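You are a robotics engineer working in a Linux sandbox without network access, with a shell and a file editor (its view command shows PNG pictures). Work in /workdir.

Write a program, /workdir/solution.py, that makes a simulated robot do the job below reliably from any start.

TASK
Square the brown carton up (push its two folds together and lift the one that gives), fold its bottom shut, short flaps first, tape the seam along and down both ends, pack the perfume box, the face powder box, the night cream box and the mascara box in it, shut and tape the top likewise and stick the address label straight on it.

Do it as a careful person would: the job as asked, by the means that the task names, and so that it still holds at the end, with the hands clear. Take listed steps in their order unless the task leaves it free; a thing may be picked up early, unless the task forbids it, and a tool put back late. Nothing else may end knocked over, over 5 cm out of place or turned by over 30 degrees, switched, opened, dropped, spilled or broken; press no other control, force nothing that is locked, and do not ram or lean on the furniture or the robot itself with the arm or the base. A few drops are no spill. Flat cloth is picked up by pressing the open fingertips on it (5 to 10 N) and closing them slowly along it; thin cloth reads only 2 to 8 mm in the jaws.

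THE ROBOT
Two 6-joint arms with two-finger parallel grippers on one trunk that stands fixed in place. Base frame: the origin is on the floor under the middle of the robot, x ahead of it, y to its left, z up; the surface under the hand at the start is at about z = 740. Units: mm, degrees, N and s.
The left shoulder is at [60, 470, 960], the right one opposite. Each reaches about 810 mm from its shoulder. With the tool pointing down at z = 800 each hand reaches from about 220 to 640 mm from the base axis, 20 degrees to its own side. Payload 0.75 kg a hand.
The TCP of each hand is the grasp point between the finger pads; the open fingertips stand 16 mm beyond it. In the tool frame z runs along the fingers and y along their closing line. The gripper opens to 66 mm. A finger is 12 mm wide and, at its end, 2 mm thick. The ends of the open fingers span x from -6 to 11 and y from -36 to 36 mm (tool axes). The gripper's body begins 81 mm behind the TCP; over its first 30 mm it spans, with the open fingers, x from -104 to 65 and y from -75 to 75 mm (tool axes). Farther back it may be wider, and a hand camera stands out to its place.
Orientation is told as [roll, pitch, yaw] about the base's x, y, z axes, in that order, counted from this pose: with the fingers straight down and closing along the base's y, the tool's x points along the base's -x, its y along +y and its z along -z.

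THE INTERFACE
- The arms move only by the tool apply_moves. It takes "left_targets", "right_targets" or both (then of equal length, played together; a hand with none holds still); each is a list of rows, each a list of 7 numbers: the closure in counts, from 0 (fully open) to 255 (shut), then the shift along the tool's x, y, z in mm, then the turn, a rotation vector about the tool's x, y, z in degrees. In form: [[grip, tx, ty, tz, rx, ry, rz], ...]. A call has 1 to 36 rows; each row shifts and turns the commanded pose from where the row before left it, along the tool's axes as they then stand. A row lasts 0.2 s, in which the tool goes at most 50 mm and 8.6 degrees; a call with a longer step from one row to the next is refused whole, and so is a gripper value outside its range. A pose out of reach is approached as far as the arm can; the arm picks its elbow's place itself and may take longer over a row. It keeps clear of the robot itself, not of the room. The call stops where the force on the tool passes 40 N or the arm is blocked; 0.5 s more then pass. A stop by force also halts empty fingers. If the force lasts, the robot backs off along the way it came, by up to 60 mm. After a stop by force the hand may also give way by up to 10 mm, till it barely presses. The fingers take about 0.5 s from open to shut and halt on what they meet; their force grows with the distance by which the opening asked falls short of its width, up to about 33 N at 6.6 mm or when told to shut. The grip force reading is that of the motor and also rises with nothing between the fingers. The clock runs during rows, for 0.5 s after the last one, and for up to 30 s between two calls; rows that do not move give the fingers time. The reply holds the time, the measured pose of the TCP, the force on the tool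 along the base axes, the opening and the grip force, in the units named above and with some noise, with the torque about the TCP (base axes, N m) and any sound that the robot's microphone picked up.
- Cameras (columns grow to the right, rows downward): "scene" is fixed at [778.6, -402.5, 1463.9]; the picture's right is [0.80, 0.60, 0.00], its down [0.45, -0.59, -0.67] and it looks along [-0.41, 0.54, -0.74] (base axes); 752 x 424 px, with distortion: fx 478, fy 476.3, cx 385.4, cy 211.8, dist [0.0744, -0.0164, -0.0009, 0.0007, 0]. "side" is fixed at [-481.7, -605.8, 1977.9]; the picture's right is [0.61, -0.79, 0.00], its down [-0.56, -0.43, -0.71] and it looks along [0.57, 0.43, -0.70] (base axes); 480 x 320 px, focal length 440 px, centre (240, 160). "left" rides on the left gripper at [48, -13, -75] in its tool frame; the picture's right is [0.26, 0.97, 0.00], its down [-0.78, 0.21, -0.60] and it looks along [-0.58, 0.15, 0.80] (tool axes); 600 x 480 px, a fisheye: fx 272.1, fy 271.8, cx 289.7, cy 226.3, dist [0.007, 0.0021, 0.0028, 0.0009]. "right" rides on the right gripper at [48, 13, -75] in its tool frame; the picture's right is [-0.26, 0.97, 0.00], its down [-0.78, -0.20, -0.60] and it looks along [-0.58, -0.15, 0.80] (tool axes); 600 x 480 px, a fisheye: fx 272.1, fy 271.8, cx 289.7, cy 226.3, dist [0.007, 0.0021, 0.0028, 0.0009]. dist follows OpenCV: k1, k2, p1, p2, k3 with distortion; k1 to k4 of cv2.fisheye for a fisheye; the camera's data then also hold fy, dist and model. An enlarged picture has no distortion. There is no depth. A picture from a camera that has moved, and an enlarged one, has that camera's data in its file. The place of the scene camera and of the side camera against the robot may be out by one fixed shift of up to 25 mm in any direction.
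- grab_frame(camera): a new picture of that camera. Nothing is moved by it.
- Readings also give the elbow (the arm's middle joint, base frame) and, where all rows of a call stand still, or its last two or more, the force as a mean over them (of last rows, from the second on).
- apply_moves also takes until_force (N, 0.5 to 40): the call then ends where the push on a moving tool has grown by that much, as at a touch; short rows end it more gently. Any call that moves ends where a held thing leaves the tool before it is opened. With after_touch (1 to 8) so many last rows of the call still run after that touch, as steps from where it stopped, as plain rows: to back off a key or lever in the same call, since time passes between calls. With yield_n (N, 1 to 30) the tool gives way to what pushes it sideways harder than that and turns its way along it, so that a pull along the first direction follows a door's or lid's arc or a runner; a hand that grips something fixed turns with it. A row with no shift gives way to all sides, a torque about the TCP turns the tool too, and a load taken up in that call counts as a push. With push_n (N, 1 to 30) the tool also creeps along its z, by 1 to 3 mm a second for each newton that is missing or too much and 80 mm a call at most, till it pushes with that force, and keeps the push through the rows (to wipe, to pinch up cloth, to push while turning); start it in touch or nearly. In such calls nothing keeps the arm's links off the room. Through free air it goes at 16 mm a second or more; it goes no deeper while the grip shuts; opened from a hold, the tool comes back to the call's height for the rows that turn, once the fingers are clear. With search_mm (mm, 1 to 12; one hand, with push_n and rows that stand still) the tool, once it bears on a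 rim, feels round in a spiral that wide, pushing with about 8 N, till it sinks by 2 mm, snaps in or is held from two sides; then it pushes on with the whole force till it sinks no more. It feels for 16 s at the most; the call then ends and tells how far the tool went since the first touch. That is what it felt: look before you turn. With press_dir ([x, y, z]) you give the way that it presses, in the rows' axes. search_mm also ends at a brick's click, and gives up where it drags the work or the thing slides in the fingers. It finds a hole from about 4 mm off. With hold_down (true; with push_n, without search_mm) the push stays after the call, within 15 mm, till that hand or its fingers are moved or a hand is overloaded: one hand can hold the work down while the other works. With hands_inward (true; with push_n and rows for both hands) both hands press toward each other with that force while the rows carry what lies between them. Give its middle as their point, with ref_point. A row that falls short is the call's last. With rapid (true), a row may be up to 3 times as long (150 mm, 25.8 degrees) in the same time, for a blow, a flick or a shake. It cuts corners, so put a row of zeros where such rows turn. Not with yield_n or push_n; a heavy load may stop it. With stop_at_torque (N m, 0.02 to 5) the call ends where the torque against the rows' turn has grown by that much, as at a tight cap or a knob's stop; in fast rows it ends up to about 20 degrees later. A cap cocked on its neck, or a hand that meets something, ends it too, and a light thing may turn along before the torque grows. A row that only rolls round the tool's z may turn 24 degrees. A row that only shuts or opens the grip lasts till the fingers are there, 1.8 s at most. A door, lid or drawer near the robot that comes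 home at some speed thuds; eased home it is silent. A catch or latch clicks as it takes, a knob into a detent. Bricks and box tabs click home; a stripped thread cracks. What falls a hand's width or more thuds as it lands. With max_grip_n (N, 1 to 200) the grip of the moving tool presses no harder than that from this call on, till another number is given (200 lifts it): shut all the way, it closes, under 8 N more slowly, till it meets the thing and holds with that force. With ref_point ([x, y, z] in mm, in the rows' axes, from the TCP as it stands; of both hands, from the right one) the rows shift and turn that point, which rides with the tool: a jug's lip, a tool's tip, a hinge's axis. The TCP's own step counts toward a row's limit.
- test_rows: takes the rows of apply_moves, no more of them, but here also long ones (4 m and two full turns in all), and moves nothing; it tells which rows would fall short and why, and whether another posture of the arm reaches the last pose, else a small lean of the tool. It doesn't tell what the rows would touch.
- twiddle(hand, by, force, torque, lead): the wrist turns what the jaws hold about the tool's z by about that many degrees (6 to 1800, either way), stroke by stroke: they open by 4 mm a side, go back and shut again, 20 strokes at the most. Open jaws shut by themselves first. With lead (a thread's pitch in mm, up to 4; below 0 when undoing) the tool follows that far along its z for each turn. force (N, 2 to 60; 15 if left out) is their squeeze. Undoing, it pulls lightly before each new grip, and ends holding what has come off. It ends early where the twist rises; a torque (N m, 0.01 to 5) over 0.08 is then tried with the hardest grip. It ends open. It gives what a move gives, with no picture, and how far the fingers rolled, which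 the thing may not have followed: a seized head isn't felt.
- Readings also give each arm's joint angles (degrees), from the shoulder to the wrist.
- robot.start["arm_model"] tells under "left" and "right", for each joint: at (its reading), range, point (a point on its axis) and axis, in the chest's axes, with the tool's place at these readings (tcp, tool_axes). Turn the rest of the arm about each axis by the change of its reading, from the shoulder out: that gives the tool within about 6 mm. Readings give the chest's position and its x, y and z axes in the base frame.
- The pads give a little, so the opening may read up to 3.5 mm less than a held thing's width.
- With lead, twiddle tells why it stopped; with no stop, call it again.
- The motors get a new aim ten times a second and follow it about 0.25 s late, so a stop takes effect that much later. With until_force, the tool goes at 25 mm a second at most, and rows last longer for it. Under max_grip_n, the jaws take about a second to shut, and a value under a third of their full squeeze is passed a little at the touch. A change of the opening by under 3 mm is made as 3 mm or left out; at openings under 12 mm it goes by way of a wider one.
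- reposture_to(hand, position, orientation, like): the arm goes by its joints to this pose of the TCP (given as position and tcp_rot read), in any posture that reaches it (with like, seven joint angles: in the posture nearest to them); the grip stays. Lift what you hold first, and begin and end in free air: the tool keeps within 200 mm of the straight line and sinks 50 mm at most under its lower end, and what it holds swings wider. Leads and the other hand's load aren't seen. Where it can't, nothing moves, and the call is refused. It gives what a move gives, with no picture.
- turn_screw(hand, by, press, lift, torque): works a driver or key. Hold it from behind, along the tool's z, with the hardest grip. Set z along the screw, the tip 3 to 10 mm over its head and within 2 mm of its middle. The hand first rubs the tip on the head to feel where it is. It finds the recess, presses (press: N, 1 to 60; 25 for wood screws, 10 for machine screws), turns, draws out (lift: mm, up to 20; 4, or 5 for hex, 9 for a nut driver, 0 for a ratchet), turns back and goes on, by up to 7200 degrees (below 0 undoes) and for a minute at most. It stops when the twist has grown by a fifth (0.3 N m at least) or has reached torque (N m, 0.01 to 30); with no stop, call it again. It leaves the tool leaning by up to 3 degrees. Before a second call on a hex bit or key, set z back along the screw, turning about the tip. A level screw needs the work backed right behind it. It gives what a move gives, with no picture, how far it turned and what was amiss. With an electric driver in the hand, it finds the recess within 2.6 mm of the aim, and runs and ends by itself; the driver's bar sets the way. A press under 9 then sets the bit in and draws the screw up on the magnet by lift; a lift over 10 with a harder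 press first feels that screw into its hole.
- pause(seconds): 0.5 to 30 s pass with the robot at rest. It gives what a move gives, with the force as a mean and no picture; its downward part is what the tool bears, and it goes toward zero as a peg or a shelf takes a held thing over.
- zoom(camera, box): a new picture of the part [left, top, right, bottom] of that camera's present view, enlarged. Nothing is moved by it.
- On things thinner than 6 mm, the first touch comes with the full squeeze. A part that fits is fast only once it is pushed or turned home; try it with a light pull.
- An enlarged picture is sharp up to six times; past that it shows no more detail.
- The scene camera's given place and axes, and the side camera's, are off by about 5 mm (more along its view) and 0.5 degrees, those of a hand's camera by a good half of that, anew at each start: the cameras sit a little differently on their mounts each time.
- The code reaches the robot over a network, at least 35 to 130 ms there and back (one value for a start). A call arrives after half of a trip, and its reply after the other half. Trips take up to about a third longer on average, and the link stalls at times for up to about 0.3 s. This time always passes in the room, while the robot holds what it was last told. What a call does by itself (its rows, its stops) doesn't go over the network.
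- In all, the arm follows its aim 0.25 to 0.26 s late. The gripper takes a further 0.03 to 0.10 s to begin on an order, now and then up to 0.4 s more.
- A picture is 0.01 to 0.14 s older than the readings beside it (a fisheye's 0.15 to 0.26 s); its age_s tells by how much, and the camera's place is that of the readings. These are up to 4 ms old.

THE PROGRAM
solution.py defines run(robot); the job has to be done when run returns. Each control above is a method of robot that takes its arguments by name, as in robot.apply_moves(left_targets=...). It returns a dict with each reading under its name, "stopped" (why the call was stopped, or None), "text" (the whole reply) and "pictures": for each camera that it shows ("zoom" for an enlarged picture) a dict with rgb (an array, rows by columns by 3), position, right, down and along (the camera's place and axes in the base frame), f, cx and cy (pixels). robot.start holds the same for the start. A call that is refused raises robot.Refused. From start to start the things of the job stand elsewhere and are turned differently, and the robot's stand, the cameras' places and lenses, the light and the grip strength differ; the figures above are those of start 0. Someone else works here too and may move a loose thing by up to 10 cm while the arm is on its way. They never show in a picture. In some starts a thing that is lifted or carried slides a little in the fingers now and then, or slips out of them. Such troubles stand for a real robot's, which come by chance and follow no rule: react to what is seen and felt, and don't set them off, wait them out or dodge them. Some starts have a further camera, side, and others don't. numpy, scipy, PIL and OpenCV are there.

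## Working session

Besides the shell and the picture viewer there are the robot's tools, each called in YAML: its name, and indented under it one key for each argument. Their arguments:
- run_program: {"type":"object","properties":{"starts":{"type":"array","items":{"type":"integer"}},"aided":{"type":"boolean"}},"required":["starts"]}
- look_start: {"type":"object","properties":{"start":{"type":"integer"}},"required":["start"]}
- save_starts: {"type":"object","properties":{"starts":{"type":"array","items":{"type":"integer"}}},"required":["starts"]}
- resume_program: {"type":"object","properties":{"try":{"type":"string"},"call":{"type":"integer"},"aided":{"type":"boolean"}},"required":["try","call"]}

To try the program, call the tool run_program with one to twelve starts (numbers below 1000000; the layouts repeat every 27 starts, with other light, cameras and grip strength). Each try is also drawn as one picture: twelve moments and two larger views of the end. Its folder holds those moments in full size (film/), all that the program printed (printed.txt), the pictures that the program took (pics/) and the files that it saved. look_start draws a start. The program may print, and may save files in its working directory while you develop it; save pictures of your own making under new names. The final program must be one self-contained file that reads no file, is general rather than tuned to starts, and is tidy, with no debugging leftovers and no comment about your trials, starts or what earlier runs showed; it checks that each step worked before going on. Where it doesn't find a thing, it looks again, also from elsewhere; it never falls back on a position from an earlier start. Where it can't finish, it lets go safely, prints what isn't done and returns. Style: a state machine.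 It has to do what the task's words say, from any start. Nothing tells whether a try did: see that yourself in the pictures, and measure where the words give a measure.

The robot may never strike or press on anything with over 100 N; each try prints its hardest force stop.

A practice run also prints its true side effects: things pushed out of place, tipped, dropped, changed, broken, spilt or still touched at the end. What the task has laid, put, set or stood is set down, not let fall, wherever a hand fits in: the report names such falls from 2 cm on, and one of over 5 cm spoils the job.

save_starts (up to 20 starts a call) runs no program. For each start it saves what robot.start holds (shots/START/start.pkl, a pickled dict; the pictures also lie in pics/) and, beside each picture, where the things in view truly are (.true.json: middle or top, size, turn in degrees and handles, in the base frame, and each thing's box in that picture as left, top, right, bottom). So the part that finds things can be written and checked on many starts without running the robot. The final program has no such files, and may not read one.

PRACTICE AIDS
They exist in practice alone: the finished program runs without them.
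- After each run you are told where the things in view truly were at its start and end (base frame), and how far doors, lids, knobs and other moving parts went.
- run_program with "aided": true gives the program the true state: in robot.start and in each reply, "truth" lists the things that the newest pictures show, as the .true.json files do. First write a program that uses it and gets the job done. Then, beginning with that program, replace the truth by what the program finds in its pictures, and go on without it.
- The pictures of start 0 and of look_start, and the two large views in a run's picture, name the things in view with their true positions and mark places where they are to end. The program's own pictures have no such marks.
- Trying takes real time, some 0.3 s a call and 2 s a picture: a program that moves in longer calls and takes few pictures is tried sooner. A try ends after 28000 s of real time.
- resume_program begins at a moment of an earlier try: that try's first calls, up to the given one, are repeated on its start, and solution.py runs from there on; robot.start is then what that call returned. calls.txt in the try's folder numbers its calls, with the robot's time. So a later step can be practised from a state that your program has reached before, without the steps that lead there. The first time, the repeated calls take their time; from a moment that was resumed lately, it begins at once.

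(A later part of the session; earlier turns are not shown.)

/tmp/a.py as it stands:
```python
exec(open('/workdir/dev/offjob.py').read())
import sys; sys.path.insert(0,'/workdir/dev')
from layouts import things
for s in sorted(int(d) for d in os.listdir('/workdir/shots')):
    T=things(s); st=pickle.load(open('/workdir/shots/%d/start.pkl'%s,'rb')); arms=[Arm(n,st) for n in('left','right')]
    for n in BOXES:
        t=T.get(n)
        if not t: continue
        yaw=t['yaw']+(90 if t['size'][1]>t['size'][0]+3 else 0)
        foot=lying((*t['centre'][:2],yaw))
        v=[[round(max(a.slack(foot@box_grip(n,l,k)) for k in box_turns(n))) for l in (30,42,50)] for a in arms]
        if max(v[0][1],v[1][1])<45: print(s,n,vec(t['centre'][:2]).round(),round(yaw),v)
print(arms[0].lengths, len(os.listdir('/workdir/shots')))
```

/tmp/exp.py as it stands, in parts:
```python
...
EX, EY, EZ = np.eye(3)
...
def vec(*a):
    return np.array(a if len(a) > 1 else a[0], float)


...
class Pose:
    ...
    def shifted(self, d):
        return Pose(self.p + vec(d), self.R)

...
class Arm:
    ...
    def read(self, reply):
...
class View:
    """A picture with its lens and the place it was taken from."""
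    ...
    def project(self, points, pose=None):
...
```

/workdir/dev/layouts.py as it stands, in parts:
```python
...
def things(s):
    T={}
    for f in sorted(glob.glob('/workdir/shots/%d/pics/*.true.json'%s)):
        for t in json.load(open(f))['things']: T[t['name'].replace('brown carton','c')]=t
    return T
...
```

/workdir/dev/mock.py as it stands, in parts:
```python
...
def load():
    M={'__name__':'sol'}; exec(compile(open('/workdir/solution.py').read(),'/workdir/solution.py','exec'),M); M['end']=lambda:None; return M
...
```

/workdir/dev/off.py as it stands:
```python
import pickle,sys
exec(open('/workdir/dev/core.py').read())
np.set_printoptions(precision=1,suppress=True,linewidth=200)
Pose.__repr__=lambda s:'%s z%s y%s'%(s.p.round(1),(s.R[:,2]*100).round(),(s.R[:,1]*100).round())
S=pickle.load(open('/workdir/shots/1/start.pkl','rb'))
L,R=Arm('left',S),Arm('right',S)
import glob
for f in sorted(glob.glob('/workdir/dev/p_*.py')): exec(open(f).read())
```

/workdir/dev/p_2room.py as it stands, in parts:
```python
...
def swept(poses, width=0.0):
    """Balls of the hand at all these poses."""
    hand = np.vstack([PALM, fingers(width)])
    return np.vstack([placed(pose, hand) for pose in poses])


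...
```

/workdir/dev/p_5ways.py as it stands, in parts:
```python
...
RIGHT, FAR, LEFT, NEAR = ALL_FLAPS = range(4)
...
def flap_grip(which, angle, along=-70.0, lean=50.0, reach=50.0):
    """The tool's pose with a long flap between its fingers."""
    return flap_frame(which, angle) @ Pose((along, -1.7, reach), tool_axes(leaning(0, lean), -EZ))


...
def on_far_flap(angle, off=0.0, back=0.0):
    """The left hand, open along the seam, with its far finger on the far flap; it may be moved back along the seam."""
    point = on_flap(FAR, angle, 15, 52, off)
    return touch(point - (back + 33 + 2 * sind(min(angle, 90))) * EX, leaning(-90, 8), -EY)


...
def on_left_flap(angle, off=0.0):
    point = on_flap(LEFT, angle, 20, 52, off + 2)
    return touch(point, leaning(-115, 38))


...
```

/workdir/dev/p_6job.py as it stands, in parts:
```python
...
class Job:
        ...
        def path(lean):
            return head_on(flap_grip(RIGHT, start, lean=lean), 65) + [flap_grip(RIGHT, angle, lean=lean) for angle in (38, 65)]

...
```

```bash
cd /workdir; sed -i 's/^import sys;/import sys,os;/' /tmp/a.py; python3 /tmp/a.py
```

```text
2 face powder box [624. -58.] 172 [[-101, -81, -73], [-40, -26, -22]]
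3 mascara box [582. -60.] -43 [[-53, -26, -14], [-66, -74, -81]]
5 mascara box [550.   5.] -16 [[0, 20, 27], [-49, -43, -45]]
15 mascara box [ 665. -125.] -31 [[-158, -130, -117], [-63, -58, -59]]
23 mascara box [659. 105.] -42 [[-14, 11, 21], [-236, -243, -250]]
25 face powder box [548.  -7.] 174 [[-17, -1, 4], [-11, 4, 8]]
[305.9 299.9 199.7] 27
```

```bash
cd /workdir; cat > /tmp/a.py <<'E'
import sys,os; sys.path.insert(0,'/workdir/dev')
from layouts import things
for s in (2,4,12,26):
    T=things(s)
    print(s,[(n,{k:v for k,v in t.items() if k in('centre','size','tilt','yaw','foot_top_z')}) for n,t in T.items() if not n.startswith('c ') and n!='c' and 'box' not in n and 'tape' not in n and 'label' not in n])
print([ (s,[round(v) for v in things(s)['carton leaflet']['centre']]) for s in range(27) if 'carton leaflet' in things(s)])
E
python3 /tmp/a.py; ls runs/110_start39/film | head -3; python3 - <<'E'
import cv2
im=cv2.imread('/workdir/shots/12/pics/000_scene.png'); print(im.shape)
import os
p='/workdir/shots/12/pics/000_side.png'
im2=cv2.imread(p) if os.path.exists(p) else im
cv2.imwrite('/workdir/v/a.png',cv2.resize(im2,None,fx=2,fy=2))
E
```

```text
2 []
4 []
12 []
26 []
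[]
00_0s.png
01_54s.png
02_141s.png
(424, 752, 3)
```

View /workdir/v/a.png

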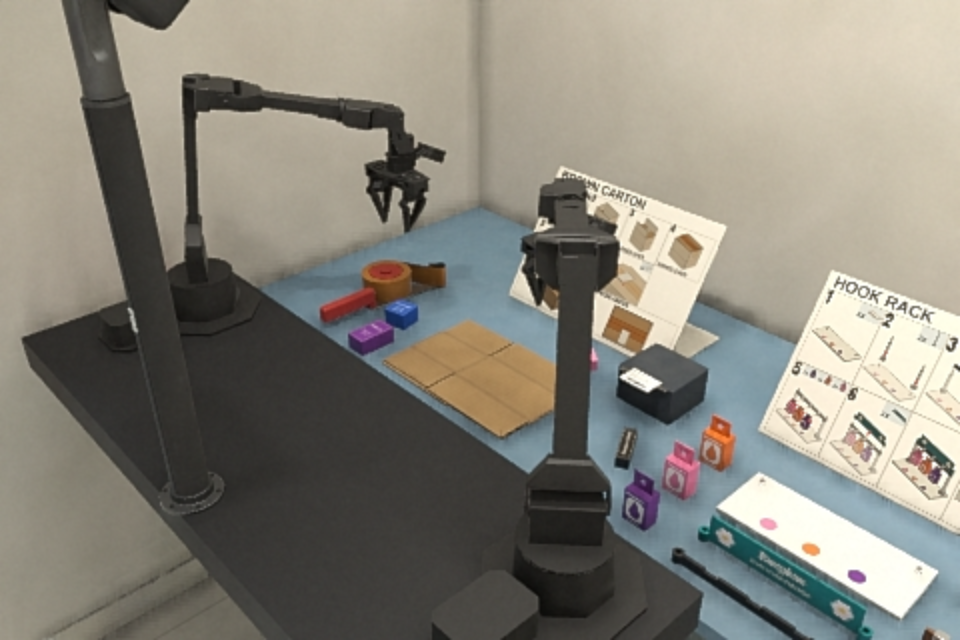

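```bash
cd /workdir; cat > /tmp/a.py <<'E'
exec(open('/workdir/dev/ol.py').read())
st=pickle.load(open('/workdir/shots/12/start.pkl','rb')); v=View(st['pictures']['side'])
def r(p):
    x,y,x2,z,y2=p
    return np.r_[v.project(vec(x,y,740))-(255,147.5), v.project(vec(x2,y,z))-(279.5,83), v.project(vec(x2,y2,z))-(363,111)]
s=least_squares(r,(650,260,780,1000,-100)); print(s.x,s.fun,np.degrees(np.arctan2(s.x[3]-740,s.x[2]-s.x[0])))
E
python3 /tmp/a.py; cat dev/p_3see.py
```

```text
[ 649.5  242.2  793.2 1010.8 -177.5] [ 0.   0.   0.4 -1.1 -0.3  1. ] 62.035125783640694


# ---------------------------------------------------------------- seeing

ANY = (-9, 9)
COLOURS = {    # ranges of warmth, greenness and brightness, as logarithms against the table's
    "table": ((-0.1, 0.1), (-0.05, 0.05), (-0.9, 0.35)),
    "card": ((0.55, 1.6), (-0.1, 0.2), (-1.6, 9)),
    "purple": ((-0.15, 0.33), (-9, -0.25), (-2, 9)),
    "pink": ((0.25, 0.75), (-0.55, -0.08), (-0.8, 9)),
    "blue": ((-9, -0.25), (-0.25, 0.02), (-2, 9)),
    "grey": ((0.11, 0.5), (-0.1, 0.06), ANY),
    "dark": ((-0.4, 0.6), (-0.2, 0.2), (-9, -0.6)),
    "white": ((0.13, 0.45), (-0.08, 0.05), (0.1, 9)),
    "red": ((0.75, 9), (-9, -0.22), (-2, 9)),
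    "reddish": ((0.42, 9), (-9, -0.09), (-3, 9)),
    "orange": ((1.02, 9), (-0.2, 0.4), (-1.6, 9))}
CORNERS = vec([(x, y, z) for x in (-0.5, 0.5) for y in (-0.5, 0.5) for z in (-0.5, 0.5)])
EDGES = np.array([(i, i | bit) for i in range(8) for bit in (1, 2, 4) if not i & bit])


def corners(blocks):
    return np.vstack([b.pose @ (CORNERS * b.size) for b in blocks])


def hits(blocks, eye, points):
    """Which of the rays from the eye through these points meet a block."""
    met = np.zeros(len(points), bool)
    for b in blocks:
        start, way = (eye - b.pose.p) @ b.pose.R, (points - eye) @ b.pose.R + 1e-9
        t = (b.size / 2 * vec(-1, 1)[:, None, None] - start) / way
        met |= np.maximum(t.min(0).max(1), 0) < t.max(0).min(1)
    return met


class Sight(View):
    """A hand camera's picture, sorted by colour; its place follows the arm's calibration."""

    def __init__(self, picture, arm):
        super().__init__(picture)
        self.arm, self.q, self.mount = arm, arm.q, arm.reading.inv() @ self.pose
        self.rgb = cv2.GaussianBlur(self.rgb.astype(np.float32), (0, 0), 0.7)
        tone = np.log(self.rgb + 4) @ np.float32([[1, -0.5, 1 / 3], [0, 1, 1 / 3], [-1, -0.5, 1 / 3]])
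        bluish = cv2.inRange(tone, (-0.5, -0.04, 4.3), (-0.13, 0.09, 5.6)) > 0
        if bluish.mean() > 0.02:
            arm.table_tone = np.median(tone[bluish], 0)
        self.tone = tone - arm.table_tone.astype(np.float32)
        self.masks = {}
        self.hidden = np.zeros(self.rgb.shape[:2], np.uint8)
        for finger in (fingers(arm.width)[side::2, :3] for side in (0, 1)):
            outline = cv2.convexHull(np.int32(self.project(finger, self.mount)))
            cv2.polylines(cv2.fillConvexPoly(self.hidden, outline, 1), [outline], True, 1, 12)
        self.place()

    def place(self):
        mount = self.mount.turned(self.arm.skew[3:], self.mount.p).shifted(self.arm.skew[:3])
        self.pose = self.arm.fk(self.q + self.arm.offset) @ mount

    def mask(self, colour):
        """1 where the picture has this colour; "not table" is all but the table."""
        if colour.startswith("not "):
            return 1 - self.mask(colour[4:])
        if colour not in self.masks:
            self.masks[colour] = np.float32(cv2.inRange(self.tone, *zip(*COLOURS[colour])) > 0)
        return self.masks[colour]

    def shows(self, colour, points):
        return self.pick(self.mask(colour), self.project(points))

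    def rim(self, blocks, pitch):
        """Points on the blocks' outline as seen from here: (corner, corner, share) and the outward directions."""
        c = corners(blocks)
        ends = (EDGES + 8 * np.arange(len(blocks))[:, None, None]).reshape(-1, 2)
        counts = (np.linalg.norm(c[ends[:, 0]] - c[ends[:, 1]], axis=1) / pitch).astype(int)
        a, b = np.repeat(ends, counts, axis=0).T
        t = np.concatenate([(np.arange(n) + 0.5) / max(n, 1) for n in counts])[:, None]
        points = c[a] + t * (c[b] - c[a])
        side = np.cross(c[b] - c[a], points - self.pose.p)
        side /= np.linalg.norm(side, axis=1, keepdims=True) + 1e-9
        met = [hits(blocks, self.pose.p, points + d * side) for d in (-0.2, 0.2)]
        keep = met[0] != met[1]
        keep[keep] = ~hits(blocks, self.pose.p, points[keep] + (5 * np.where(met[0], 1, -1)[:, None] * side)[keep])
        return a[keep], b[keep], t[keep], (np.where(met[0], 1, -1)[:, None] * side)[keep]


class Match:
    """The edges that a picture shows near the outline of some blocks."""

    def __init__(self, sight, blocks, colour, reach, pitch=5.0, behind="table"):
        a, b, t, outward = sight.rim(blocks, pitch)
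        c = corners(blocks)
        points = c[a] + t * (c[b] - c[a])
        self.sight, self.doubts = sight, 0
        self.a, self.b, self.t, self.pixels, self.normals = a[:0], b[:0], t[:0], np.zeros((0, 2)), np.zeros((0, 2))
        if not len(a):
            return
        pixels = sight.project(points)
        per_mm = sight.project(points + outward) - pixels
        along = sight.project(points + 1e-3 * (c[b] - c[a])) - pixels
        normal = along[:, ::-1] * (1, -1) / (np.linalg.norm(along, axis=1, keepdims=True) + 1e-12)
        scale = np.sum(per_mm * normal, 1, keepdims=True)
        normal, scale = normal * np.sign(scale), np.abs(scale) + 1e-6
        steps = np.linspace(-1, 1, 41)
        line = pixels[:, None] + (np.maximum(reach * scale, 2.5) * steps)[..., None] * normal[:, None]

        def beside(image, px):
            return sight.pick(image, line + px * normal[:, None])

        inside, outside = beside(sight.mask(colour), -2.5), beside(sight.mask(behind), 3)
        step = np.linalg.norm(beside(sight.rgb, -1) - beside(sight.rgb, 1), axis=-1)
        strength = step * (inside > 0.5) * (outside > 0.5) * (1 - 0.5 * steps ** 2)
        best = strength.argmax(1)
        near = step ** 4 * (np.abs(line - line[np.arange(len(a)), best][:, None]).max(-1) < 1.6) + 1e-9
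        size = sight.rgb.shape[1::-1]
        seen = np.all((line[:, [0, -1]] > 4) & (line[:, [0, -1]] < vec(size) - 4), axis=(1, 2))
        seen &= sight.pick(sight.hidden, pixels) == 0
        found = seen & (strength.max(1) > 12)
        self.doubts = np.sum(seen & ~found & (beside(sight.mask(behind), -3)[:, 20] > 0.5))
        if not colour.startswith("not "):
            self.doubts += np.sum(seen & ~found & (beside(sight.mask(colour), 3)[:, 20] > 0.5))
        self.a, self.b, self.t = a[found], b[found], t[found]
        self.pixels = (np.sum(line * near[..., None], 1) / near.sum(1, keepdims=True))[found]
        self.normals = (normal / scale)[found]

    def misses(self, c):
        """How far, in mm, the outline of blocks with these corners lies outside the edges found."""
        return np.sum((self.sight.project(c[self.a] + self.t * (c[self.b] - c[self.a])) - self.pixels) * self.normals, 1)


def softened(misses, scale):
    """Residuals in which what lies far off counts little."""
    return np.sign(misses) * scale * np.sqrt(np.log1p((misses / scale) ** 2))


def fit(sights, shape, guess, spread, colour, reaches=(10, 6, 3), pitch=5.0, behind="table"):
    """Fit the numbers of shape(numbers), a list of blocks, to the pictures.

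    Returns them, the share of the visible outline that agrees, and their standard errors."""
    x, guess, spread = vec(guess), vec(guess), vec(spread)
    for reach in reaches:
        matches = [Match(s, shape(x), colour, reach, pitch, behind) for s in sights]

        def residuals(x):
            c = corners(shape(x))
            return np.concatenate([softened(m.misses(c), reach / 3) / 3 for m in matches] + [(x - guess) / spread])

        result = least_squares(residuals, x, x_scale=spread, diff_step=None, max_nfev=8, xtol=1e-4, ftol=1e-3)
        x = result.x
    misses = np.abs(np.concatenate([m.misses(corners(shape(x))) for m in matches]))
    share = np.sum(misses < 2.2) / (len(misses) + sum(m.doubts for m in matches) + 3)
    return x, share, np.sqrt(np.diag(np.linalg.inv(result.jac.T @ result.jac)))


def scan(score, origin, pitch, size, yaws=range(0, 180, 6), ring=10.0):
    """The best place (x, y, yaw) and its worth for a rectangle on a map that is high inside it and low round it."""
    n = int(np.hypot(*size) / 2 / pitch + ring / pitch) + 1
    grid = np.stack(np.meshgrid(*[np.arange(-n, n + 1) * pitch] * 2, indexing="ij"), -1)
    best = (-np.inf, None)
    for yaw in yaws:
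        out = (np.abs(grid @ rot(yaw * EZ)[:2, :2]) - vec(size) / 2).max(-1)
        inner, band = out < 0, (out > 2) & (out < 2 + ring)
        worth = cv2.filter2D(score, -1, np.float32(inner / inner.sum() - 0.5 * band / band.sum()), borderType=cv2.BORDER_CONSTANT)
        at = np.unravel_index(worth.argmax(), worth.shape)
        if worth[at] > best[0]:
            best = worth[at], vec(*(vec(origin[:2]) + pitch * vec(at)), yaw)
    return best[1], best[0]


def level(origin, extent, pitch, z):
    """A level grid of points."""
    x, y = np.meshgrid(*[o + np.arange(0, e, pitch) for o, e in zip(origin, extent)], indexing="ij")
    return np.stack([x, y, np.full_like(x, z)], -1)


def lying(x, z=TABLE):
    """The pose of (x, y, yaw) at this height."""
    return Pose((x[0], x[1], z), rot(x[2] * EZ))


def place_of(pose):
    """The (x, y, yaw) of a level pose."""
    return vec(*pose.p[:2], np.degrees(np.arctan2(pose.R[1, 0], pose.R[0, 0])))


def solid(sights, points, views=1):
    """1 at the points through which fewer than so many pictures show the table."""
    return np.float32(sum(s.shows("table", points) > 0.9 for s in sights) < views)


# ---------------------------------------------------------------- the carton

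LENGTH, WIDTH, FLAP, CARD, SLIT = 200.0, 140.0, 70.0, 4.0, 6.0
LONG_HINGE, SHORT_HINGE = 46.0, 42.0      # from the middle of a wall to the hinges of its flaps


def carton_blocks(pose, shear=90.0, up=(0, 0, 0, 0), down=(0, 0, 0, 0)):
    """The walls and flaps of the carton; its x runs along the long walls and its z along the tube.

    The flaps' angles go round it: right (-y), far (+x), left, near."""
    slant = vec(cosd(shear), sind(shear), 0) * WIDTH / 2
    hinges = [-EX * LENGTH / 2 - slant, EX * LENGTH / 2 - slant, EX * LENGTH / 2 + slant, -EX * LENGTH / 2 + slant]
    blocks = []
    for i, (a, b) in enumerate(zip(hinges, hinges[1:] + hinges[:1])):
        along, length, half = unit(b - a), (LENGTH, WIDTH)[i % 2], (LONG_HINGE, SHORT_HINGE)[i % 2]
        wall = pose @ Pose((a + b) / 2, np.stack([along, cross(EZ, along), EZ], 1))
        blocks.append(Block(wall @ Pose((0, -1.7, 0)), (length, CARD, 2 * half)))
        for end, angle in ((1, up[i]), (-1, down[i])):
            flap = wall @ Pose((0, 0, end * half), rot(-end * angle * EX))
            blocks.append(Block(flap @ Pose((0, -1.7, end * FLAP / 2)), (length - SLIT, CARD, FLAP)))
    return blocks


def lying_middle(pose, shear):
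    """The middle of the carton that lies on a long wall, bottom flaps toward -x, upper long wall toward -y."""
    return pose @ Pose((0, WIDTH / 2 * (1 - cosd(shear)), 3.7 + WIDTH / 2 * sind(shear)), np.stack([EY, -EZ, -EX], 1))


def flat_carton(pose, shear=2.0):
    return carton_blocks(lying_middle(pose, shear), shear)


def flap_edges(sight, frame):
    """Where along this level frame's x the folded short flaps end, lit card against the dim gap: (near, far)."""
    points = frame @ level((-62, 8), (124.5, 26), 0.5, 0)
    yellow = np.maximum(sight.pick(sight.rgb, sight.project(points)) @ (0, 1, -1), 0).mean(1)
    step, along = (yellow[8:] - yellow[:-8]) / (yellow.max() + 3), np.arange(-60, 60.5, 0.5)
    found = [step * side * (side * along > -10) for side in (-1, 1)]
    return vec([along[edge > 0.8 * edge.max()].mean() if edge.max() > 0.2 else np.nan for edge in found])


def tape_shown(sights, carton, leg):
    """Whether the pictures show tape at each place up the near end, along the seam and down the far end."""
    end, lid = LENGTH / 2 + CARD, LONG_HINGE + CARD
    depths = np.linspace(16, leg, 4)
    places = [(-end, lid - d, -EX) for d in depths[::-1]] + [(s, lid, EZ) for s in range(-88, 89, 16)] + [(end, lid - d, EX) for d in depths]
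    shown = []
    for s, z, normal in places:
        points = carton @ vec([(s, y, z) for y in (-10, -5, 5, 10, -50, -40, 40, 50)])
        tones = [v.pick(v.tone, v.project(points))[:, :2] for v in sights if v.shows("card", points[4:]).min() > 0.5
                 and unit(v.pose.p - points[0]) @ carton.R @ normal > 0.25]
        shown.append(max([np.linalg.norm((tone[:4].mean(0) - tone[4:].mean(0)) * (1, 2)) for tone in tones] + [0]))
    print("   tape", *(100 * vec(shown)).astype(int))  # DEV
    return vec(shown) > 0.12
```

```bash
cd /workdir/dev; cat stubs.py mockjob.py mj.sh; cat ed.py
```

```text
_sag=Arm.sag; Arm.sag=lambda s,q,push=None:_sag(s,q)
labelrep=lambda *a:None
fit_label=lambda s,g,*a:(vec(g),1,0)
Job.has_gun=lambda s:True
_note=Rig.note
def _n(s,r): s.heard.update(['rip','snap']); return _note(s,r)
Rig.note=_n
import itertools; _e=itertools.cycle((-13,0,0)); flap_edges=lambda *a:vec(-30,30)+next(_e)
tape_shown=lambda *a:np.ones(20,bool)
def _n(s,r): s.heard.update(['rip']); return _note(s,r)
Rig.note=_n
_ch=Room.choose
def ch(s,arm,paths,width=None,but=(),enough=15.):
    r=_ch(s,arm,paths,width,but,enough)
    if r[2]<8: print('    tight',min((round(v),k) for q in r[1] for k,v in s.gaps(arm,q,width,None,but).items()))
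    return r
Room.choose=ch
"""mock the job from a recorded survey with perception stubbed"""
import sys,os; sys.path.insert(0,'/workdir/dev'); import mock,time,pickle,numpy as np; os.makedirs('/tmp/mock',exist_ok=True); os.chdir('/tmp/mock')
run=sys.argv[1]; n=int(run.split('start')[1])%27
M=mock.load(); G=M.__getitem__; r=mock.Mock(M,n); vec=G('vec')
O={}; exec(open('/workdir/dev/ol.py').read(),O); S,A=O['shots'](run,'survey')
flat=vec(list(map(float,[l for l in open('/workdir/runs/%s/printed.txt'%run) if l.startswith('flat')][0].split('[')[1].split(']')[0].split())))
def before(j):
    j.flat=flat; j.sights=S; j.room.blocks.update(things=None,poster=None); j.find_things(); j.state='clear'
    M['fit_box']=lambda name,s,g,z=0:(g,1,0); M['find_flat']=lambda s:(j.flat,0,1); M['turn_to_slit']=lambda s,p:p
    M['fit']=lambda s,shape,g,*a,**k:(vec(g),1,vec(g)*0); M['Sight']=lambda p,a:None
    G('Job').check_held=lambda *a:None; G('Job').check_flap=G('Job').check_gun=lambda *a:None
    exec(open('/workdir/dev/stubs.py').read(),M)
M['before']=before; M['snapshot']=lambda j:None; M['gunrep']=M['tell']=M['report']=M['check_carton']=lambda *a,**k:None; M['szoom']=lambda *a:None; M['after']=M['after'] if os.environ.get('AFTER') else lambda j:None; M['run'](r)
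#!/bin/bash
# mj.sh run... : mock the current solution.py (checks that need physics are disabled); full output in /tmp/mock/RUN.txt
cd /workdir; mkdir -p /tmp/mock; cp solution.py /tmp/keep.py; sed -i 's/^\( *\)raise Trouble("\(the carton did not give\|a finger has\).*/\1pass/; s/if not 5 < closer < 24:/if False:/' solution.py
printf '%s\n' "$@" | OMP_NUM_THREADS=1 xargs -P2 -I{} sh -c "timeout ${T:-500} python3 -u dev/mockjob.py {} > /tmp/mock/{}.txt 2>&1"; cp /tmp/keep.py solution.py
for r in "$@"; do echo "-- $r"; awk '/^== /{s=$2} /^== end/{print} /tight/{printf "%s%s;", s,$0} /^[a-z_]+: |Error|^  File/{print}' /tmp/mock/$r.txt | tr -s ' ' | cut -c1-420 | head -12; done
class F:
    def __init__(s,p): s.p='/workdir/dev/'+p; s.s=open(s.p).read()
    def rep(s,a,b):
        assert a in s.s,a
        s.s=s.s.replace(a,b); open(s.p,'w').write(s.s)
    def span(s,a,b,new):
        i=s.s.index(a); j=s.s.index(b,i+1) if b else len(s.s); s.s=s.s[:i]+new+s.s[j:]; open(s.p,'w').write(s.s)
```

```bash
cd /workdir; cat > /tmp/a.py <<'E'
exec(open('/workdir/dev/ol.py').read())
def g(a,b): return round((cdist(a[:,:3],b[:,:3])-a[:,3:]-b[:,3]).min())
for lean in (45,50,60,70):
    L=swept([on_far_flap(92,0,13).shifted(h*EZ) for h in (0,30,60,95)],66)
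    L2=swept([on_left_flap(a) for a in (0,30,60,90)],0)
    print(lean,[(a,g(L,swept([flap_grip(RIGHT,a,lean=lean)],3)),g(L2,swept([flap_grip(RIGHT,a,lean=lean)],3))) for a in (38,45,52,58,65)])
E
python3 /tmp/a.py
```

```text
45 [(38, 7, 31), (45, 7, 9), (52, 10, 7), (58, 16, 7), (65, 26, 8)]
50 [(38, 12, 34), (45, 12, 13), (52, 17, 13), (58, 24, 13), (65, 29, 17)]
60 [(38, 34, 48), (45, 34, 37), (52, 33, 37), (58, 33, 37), (65, 33, 39)]
70 [(38, 38, 69), (45, 36, 63), (52, 34, 60), (58, 34, 57), (65, 34, 54)]
```

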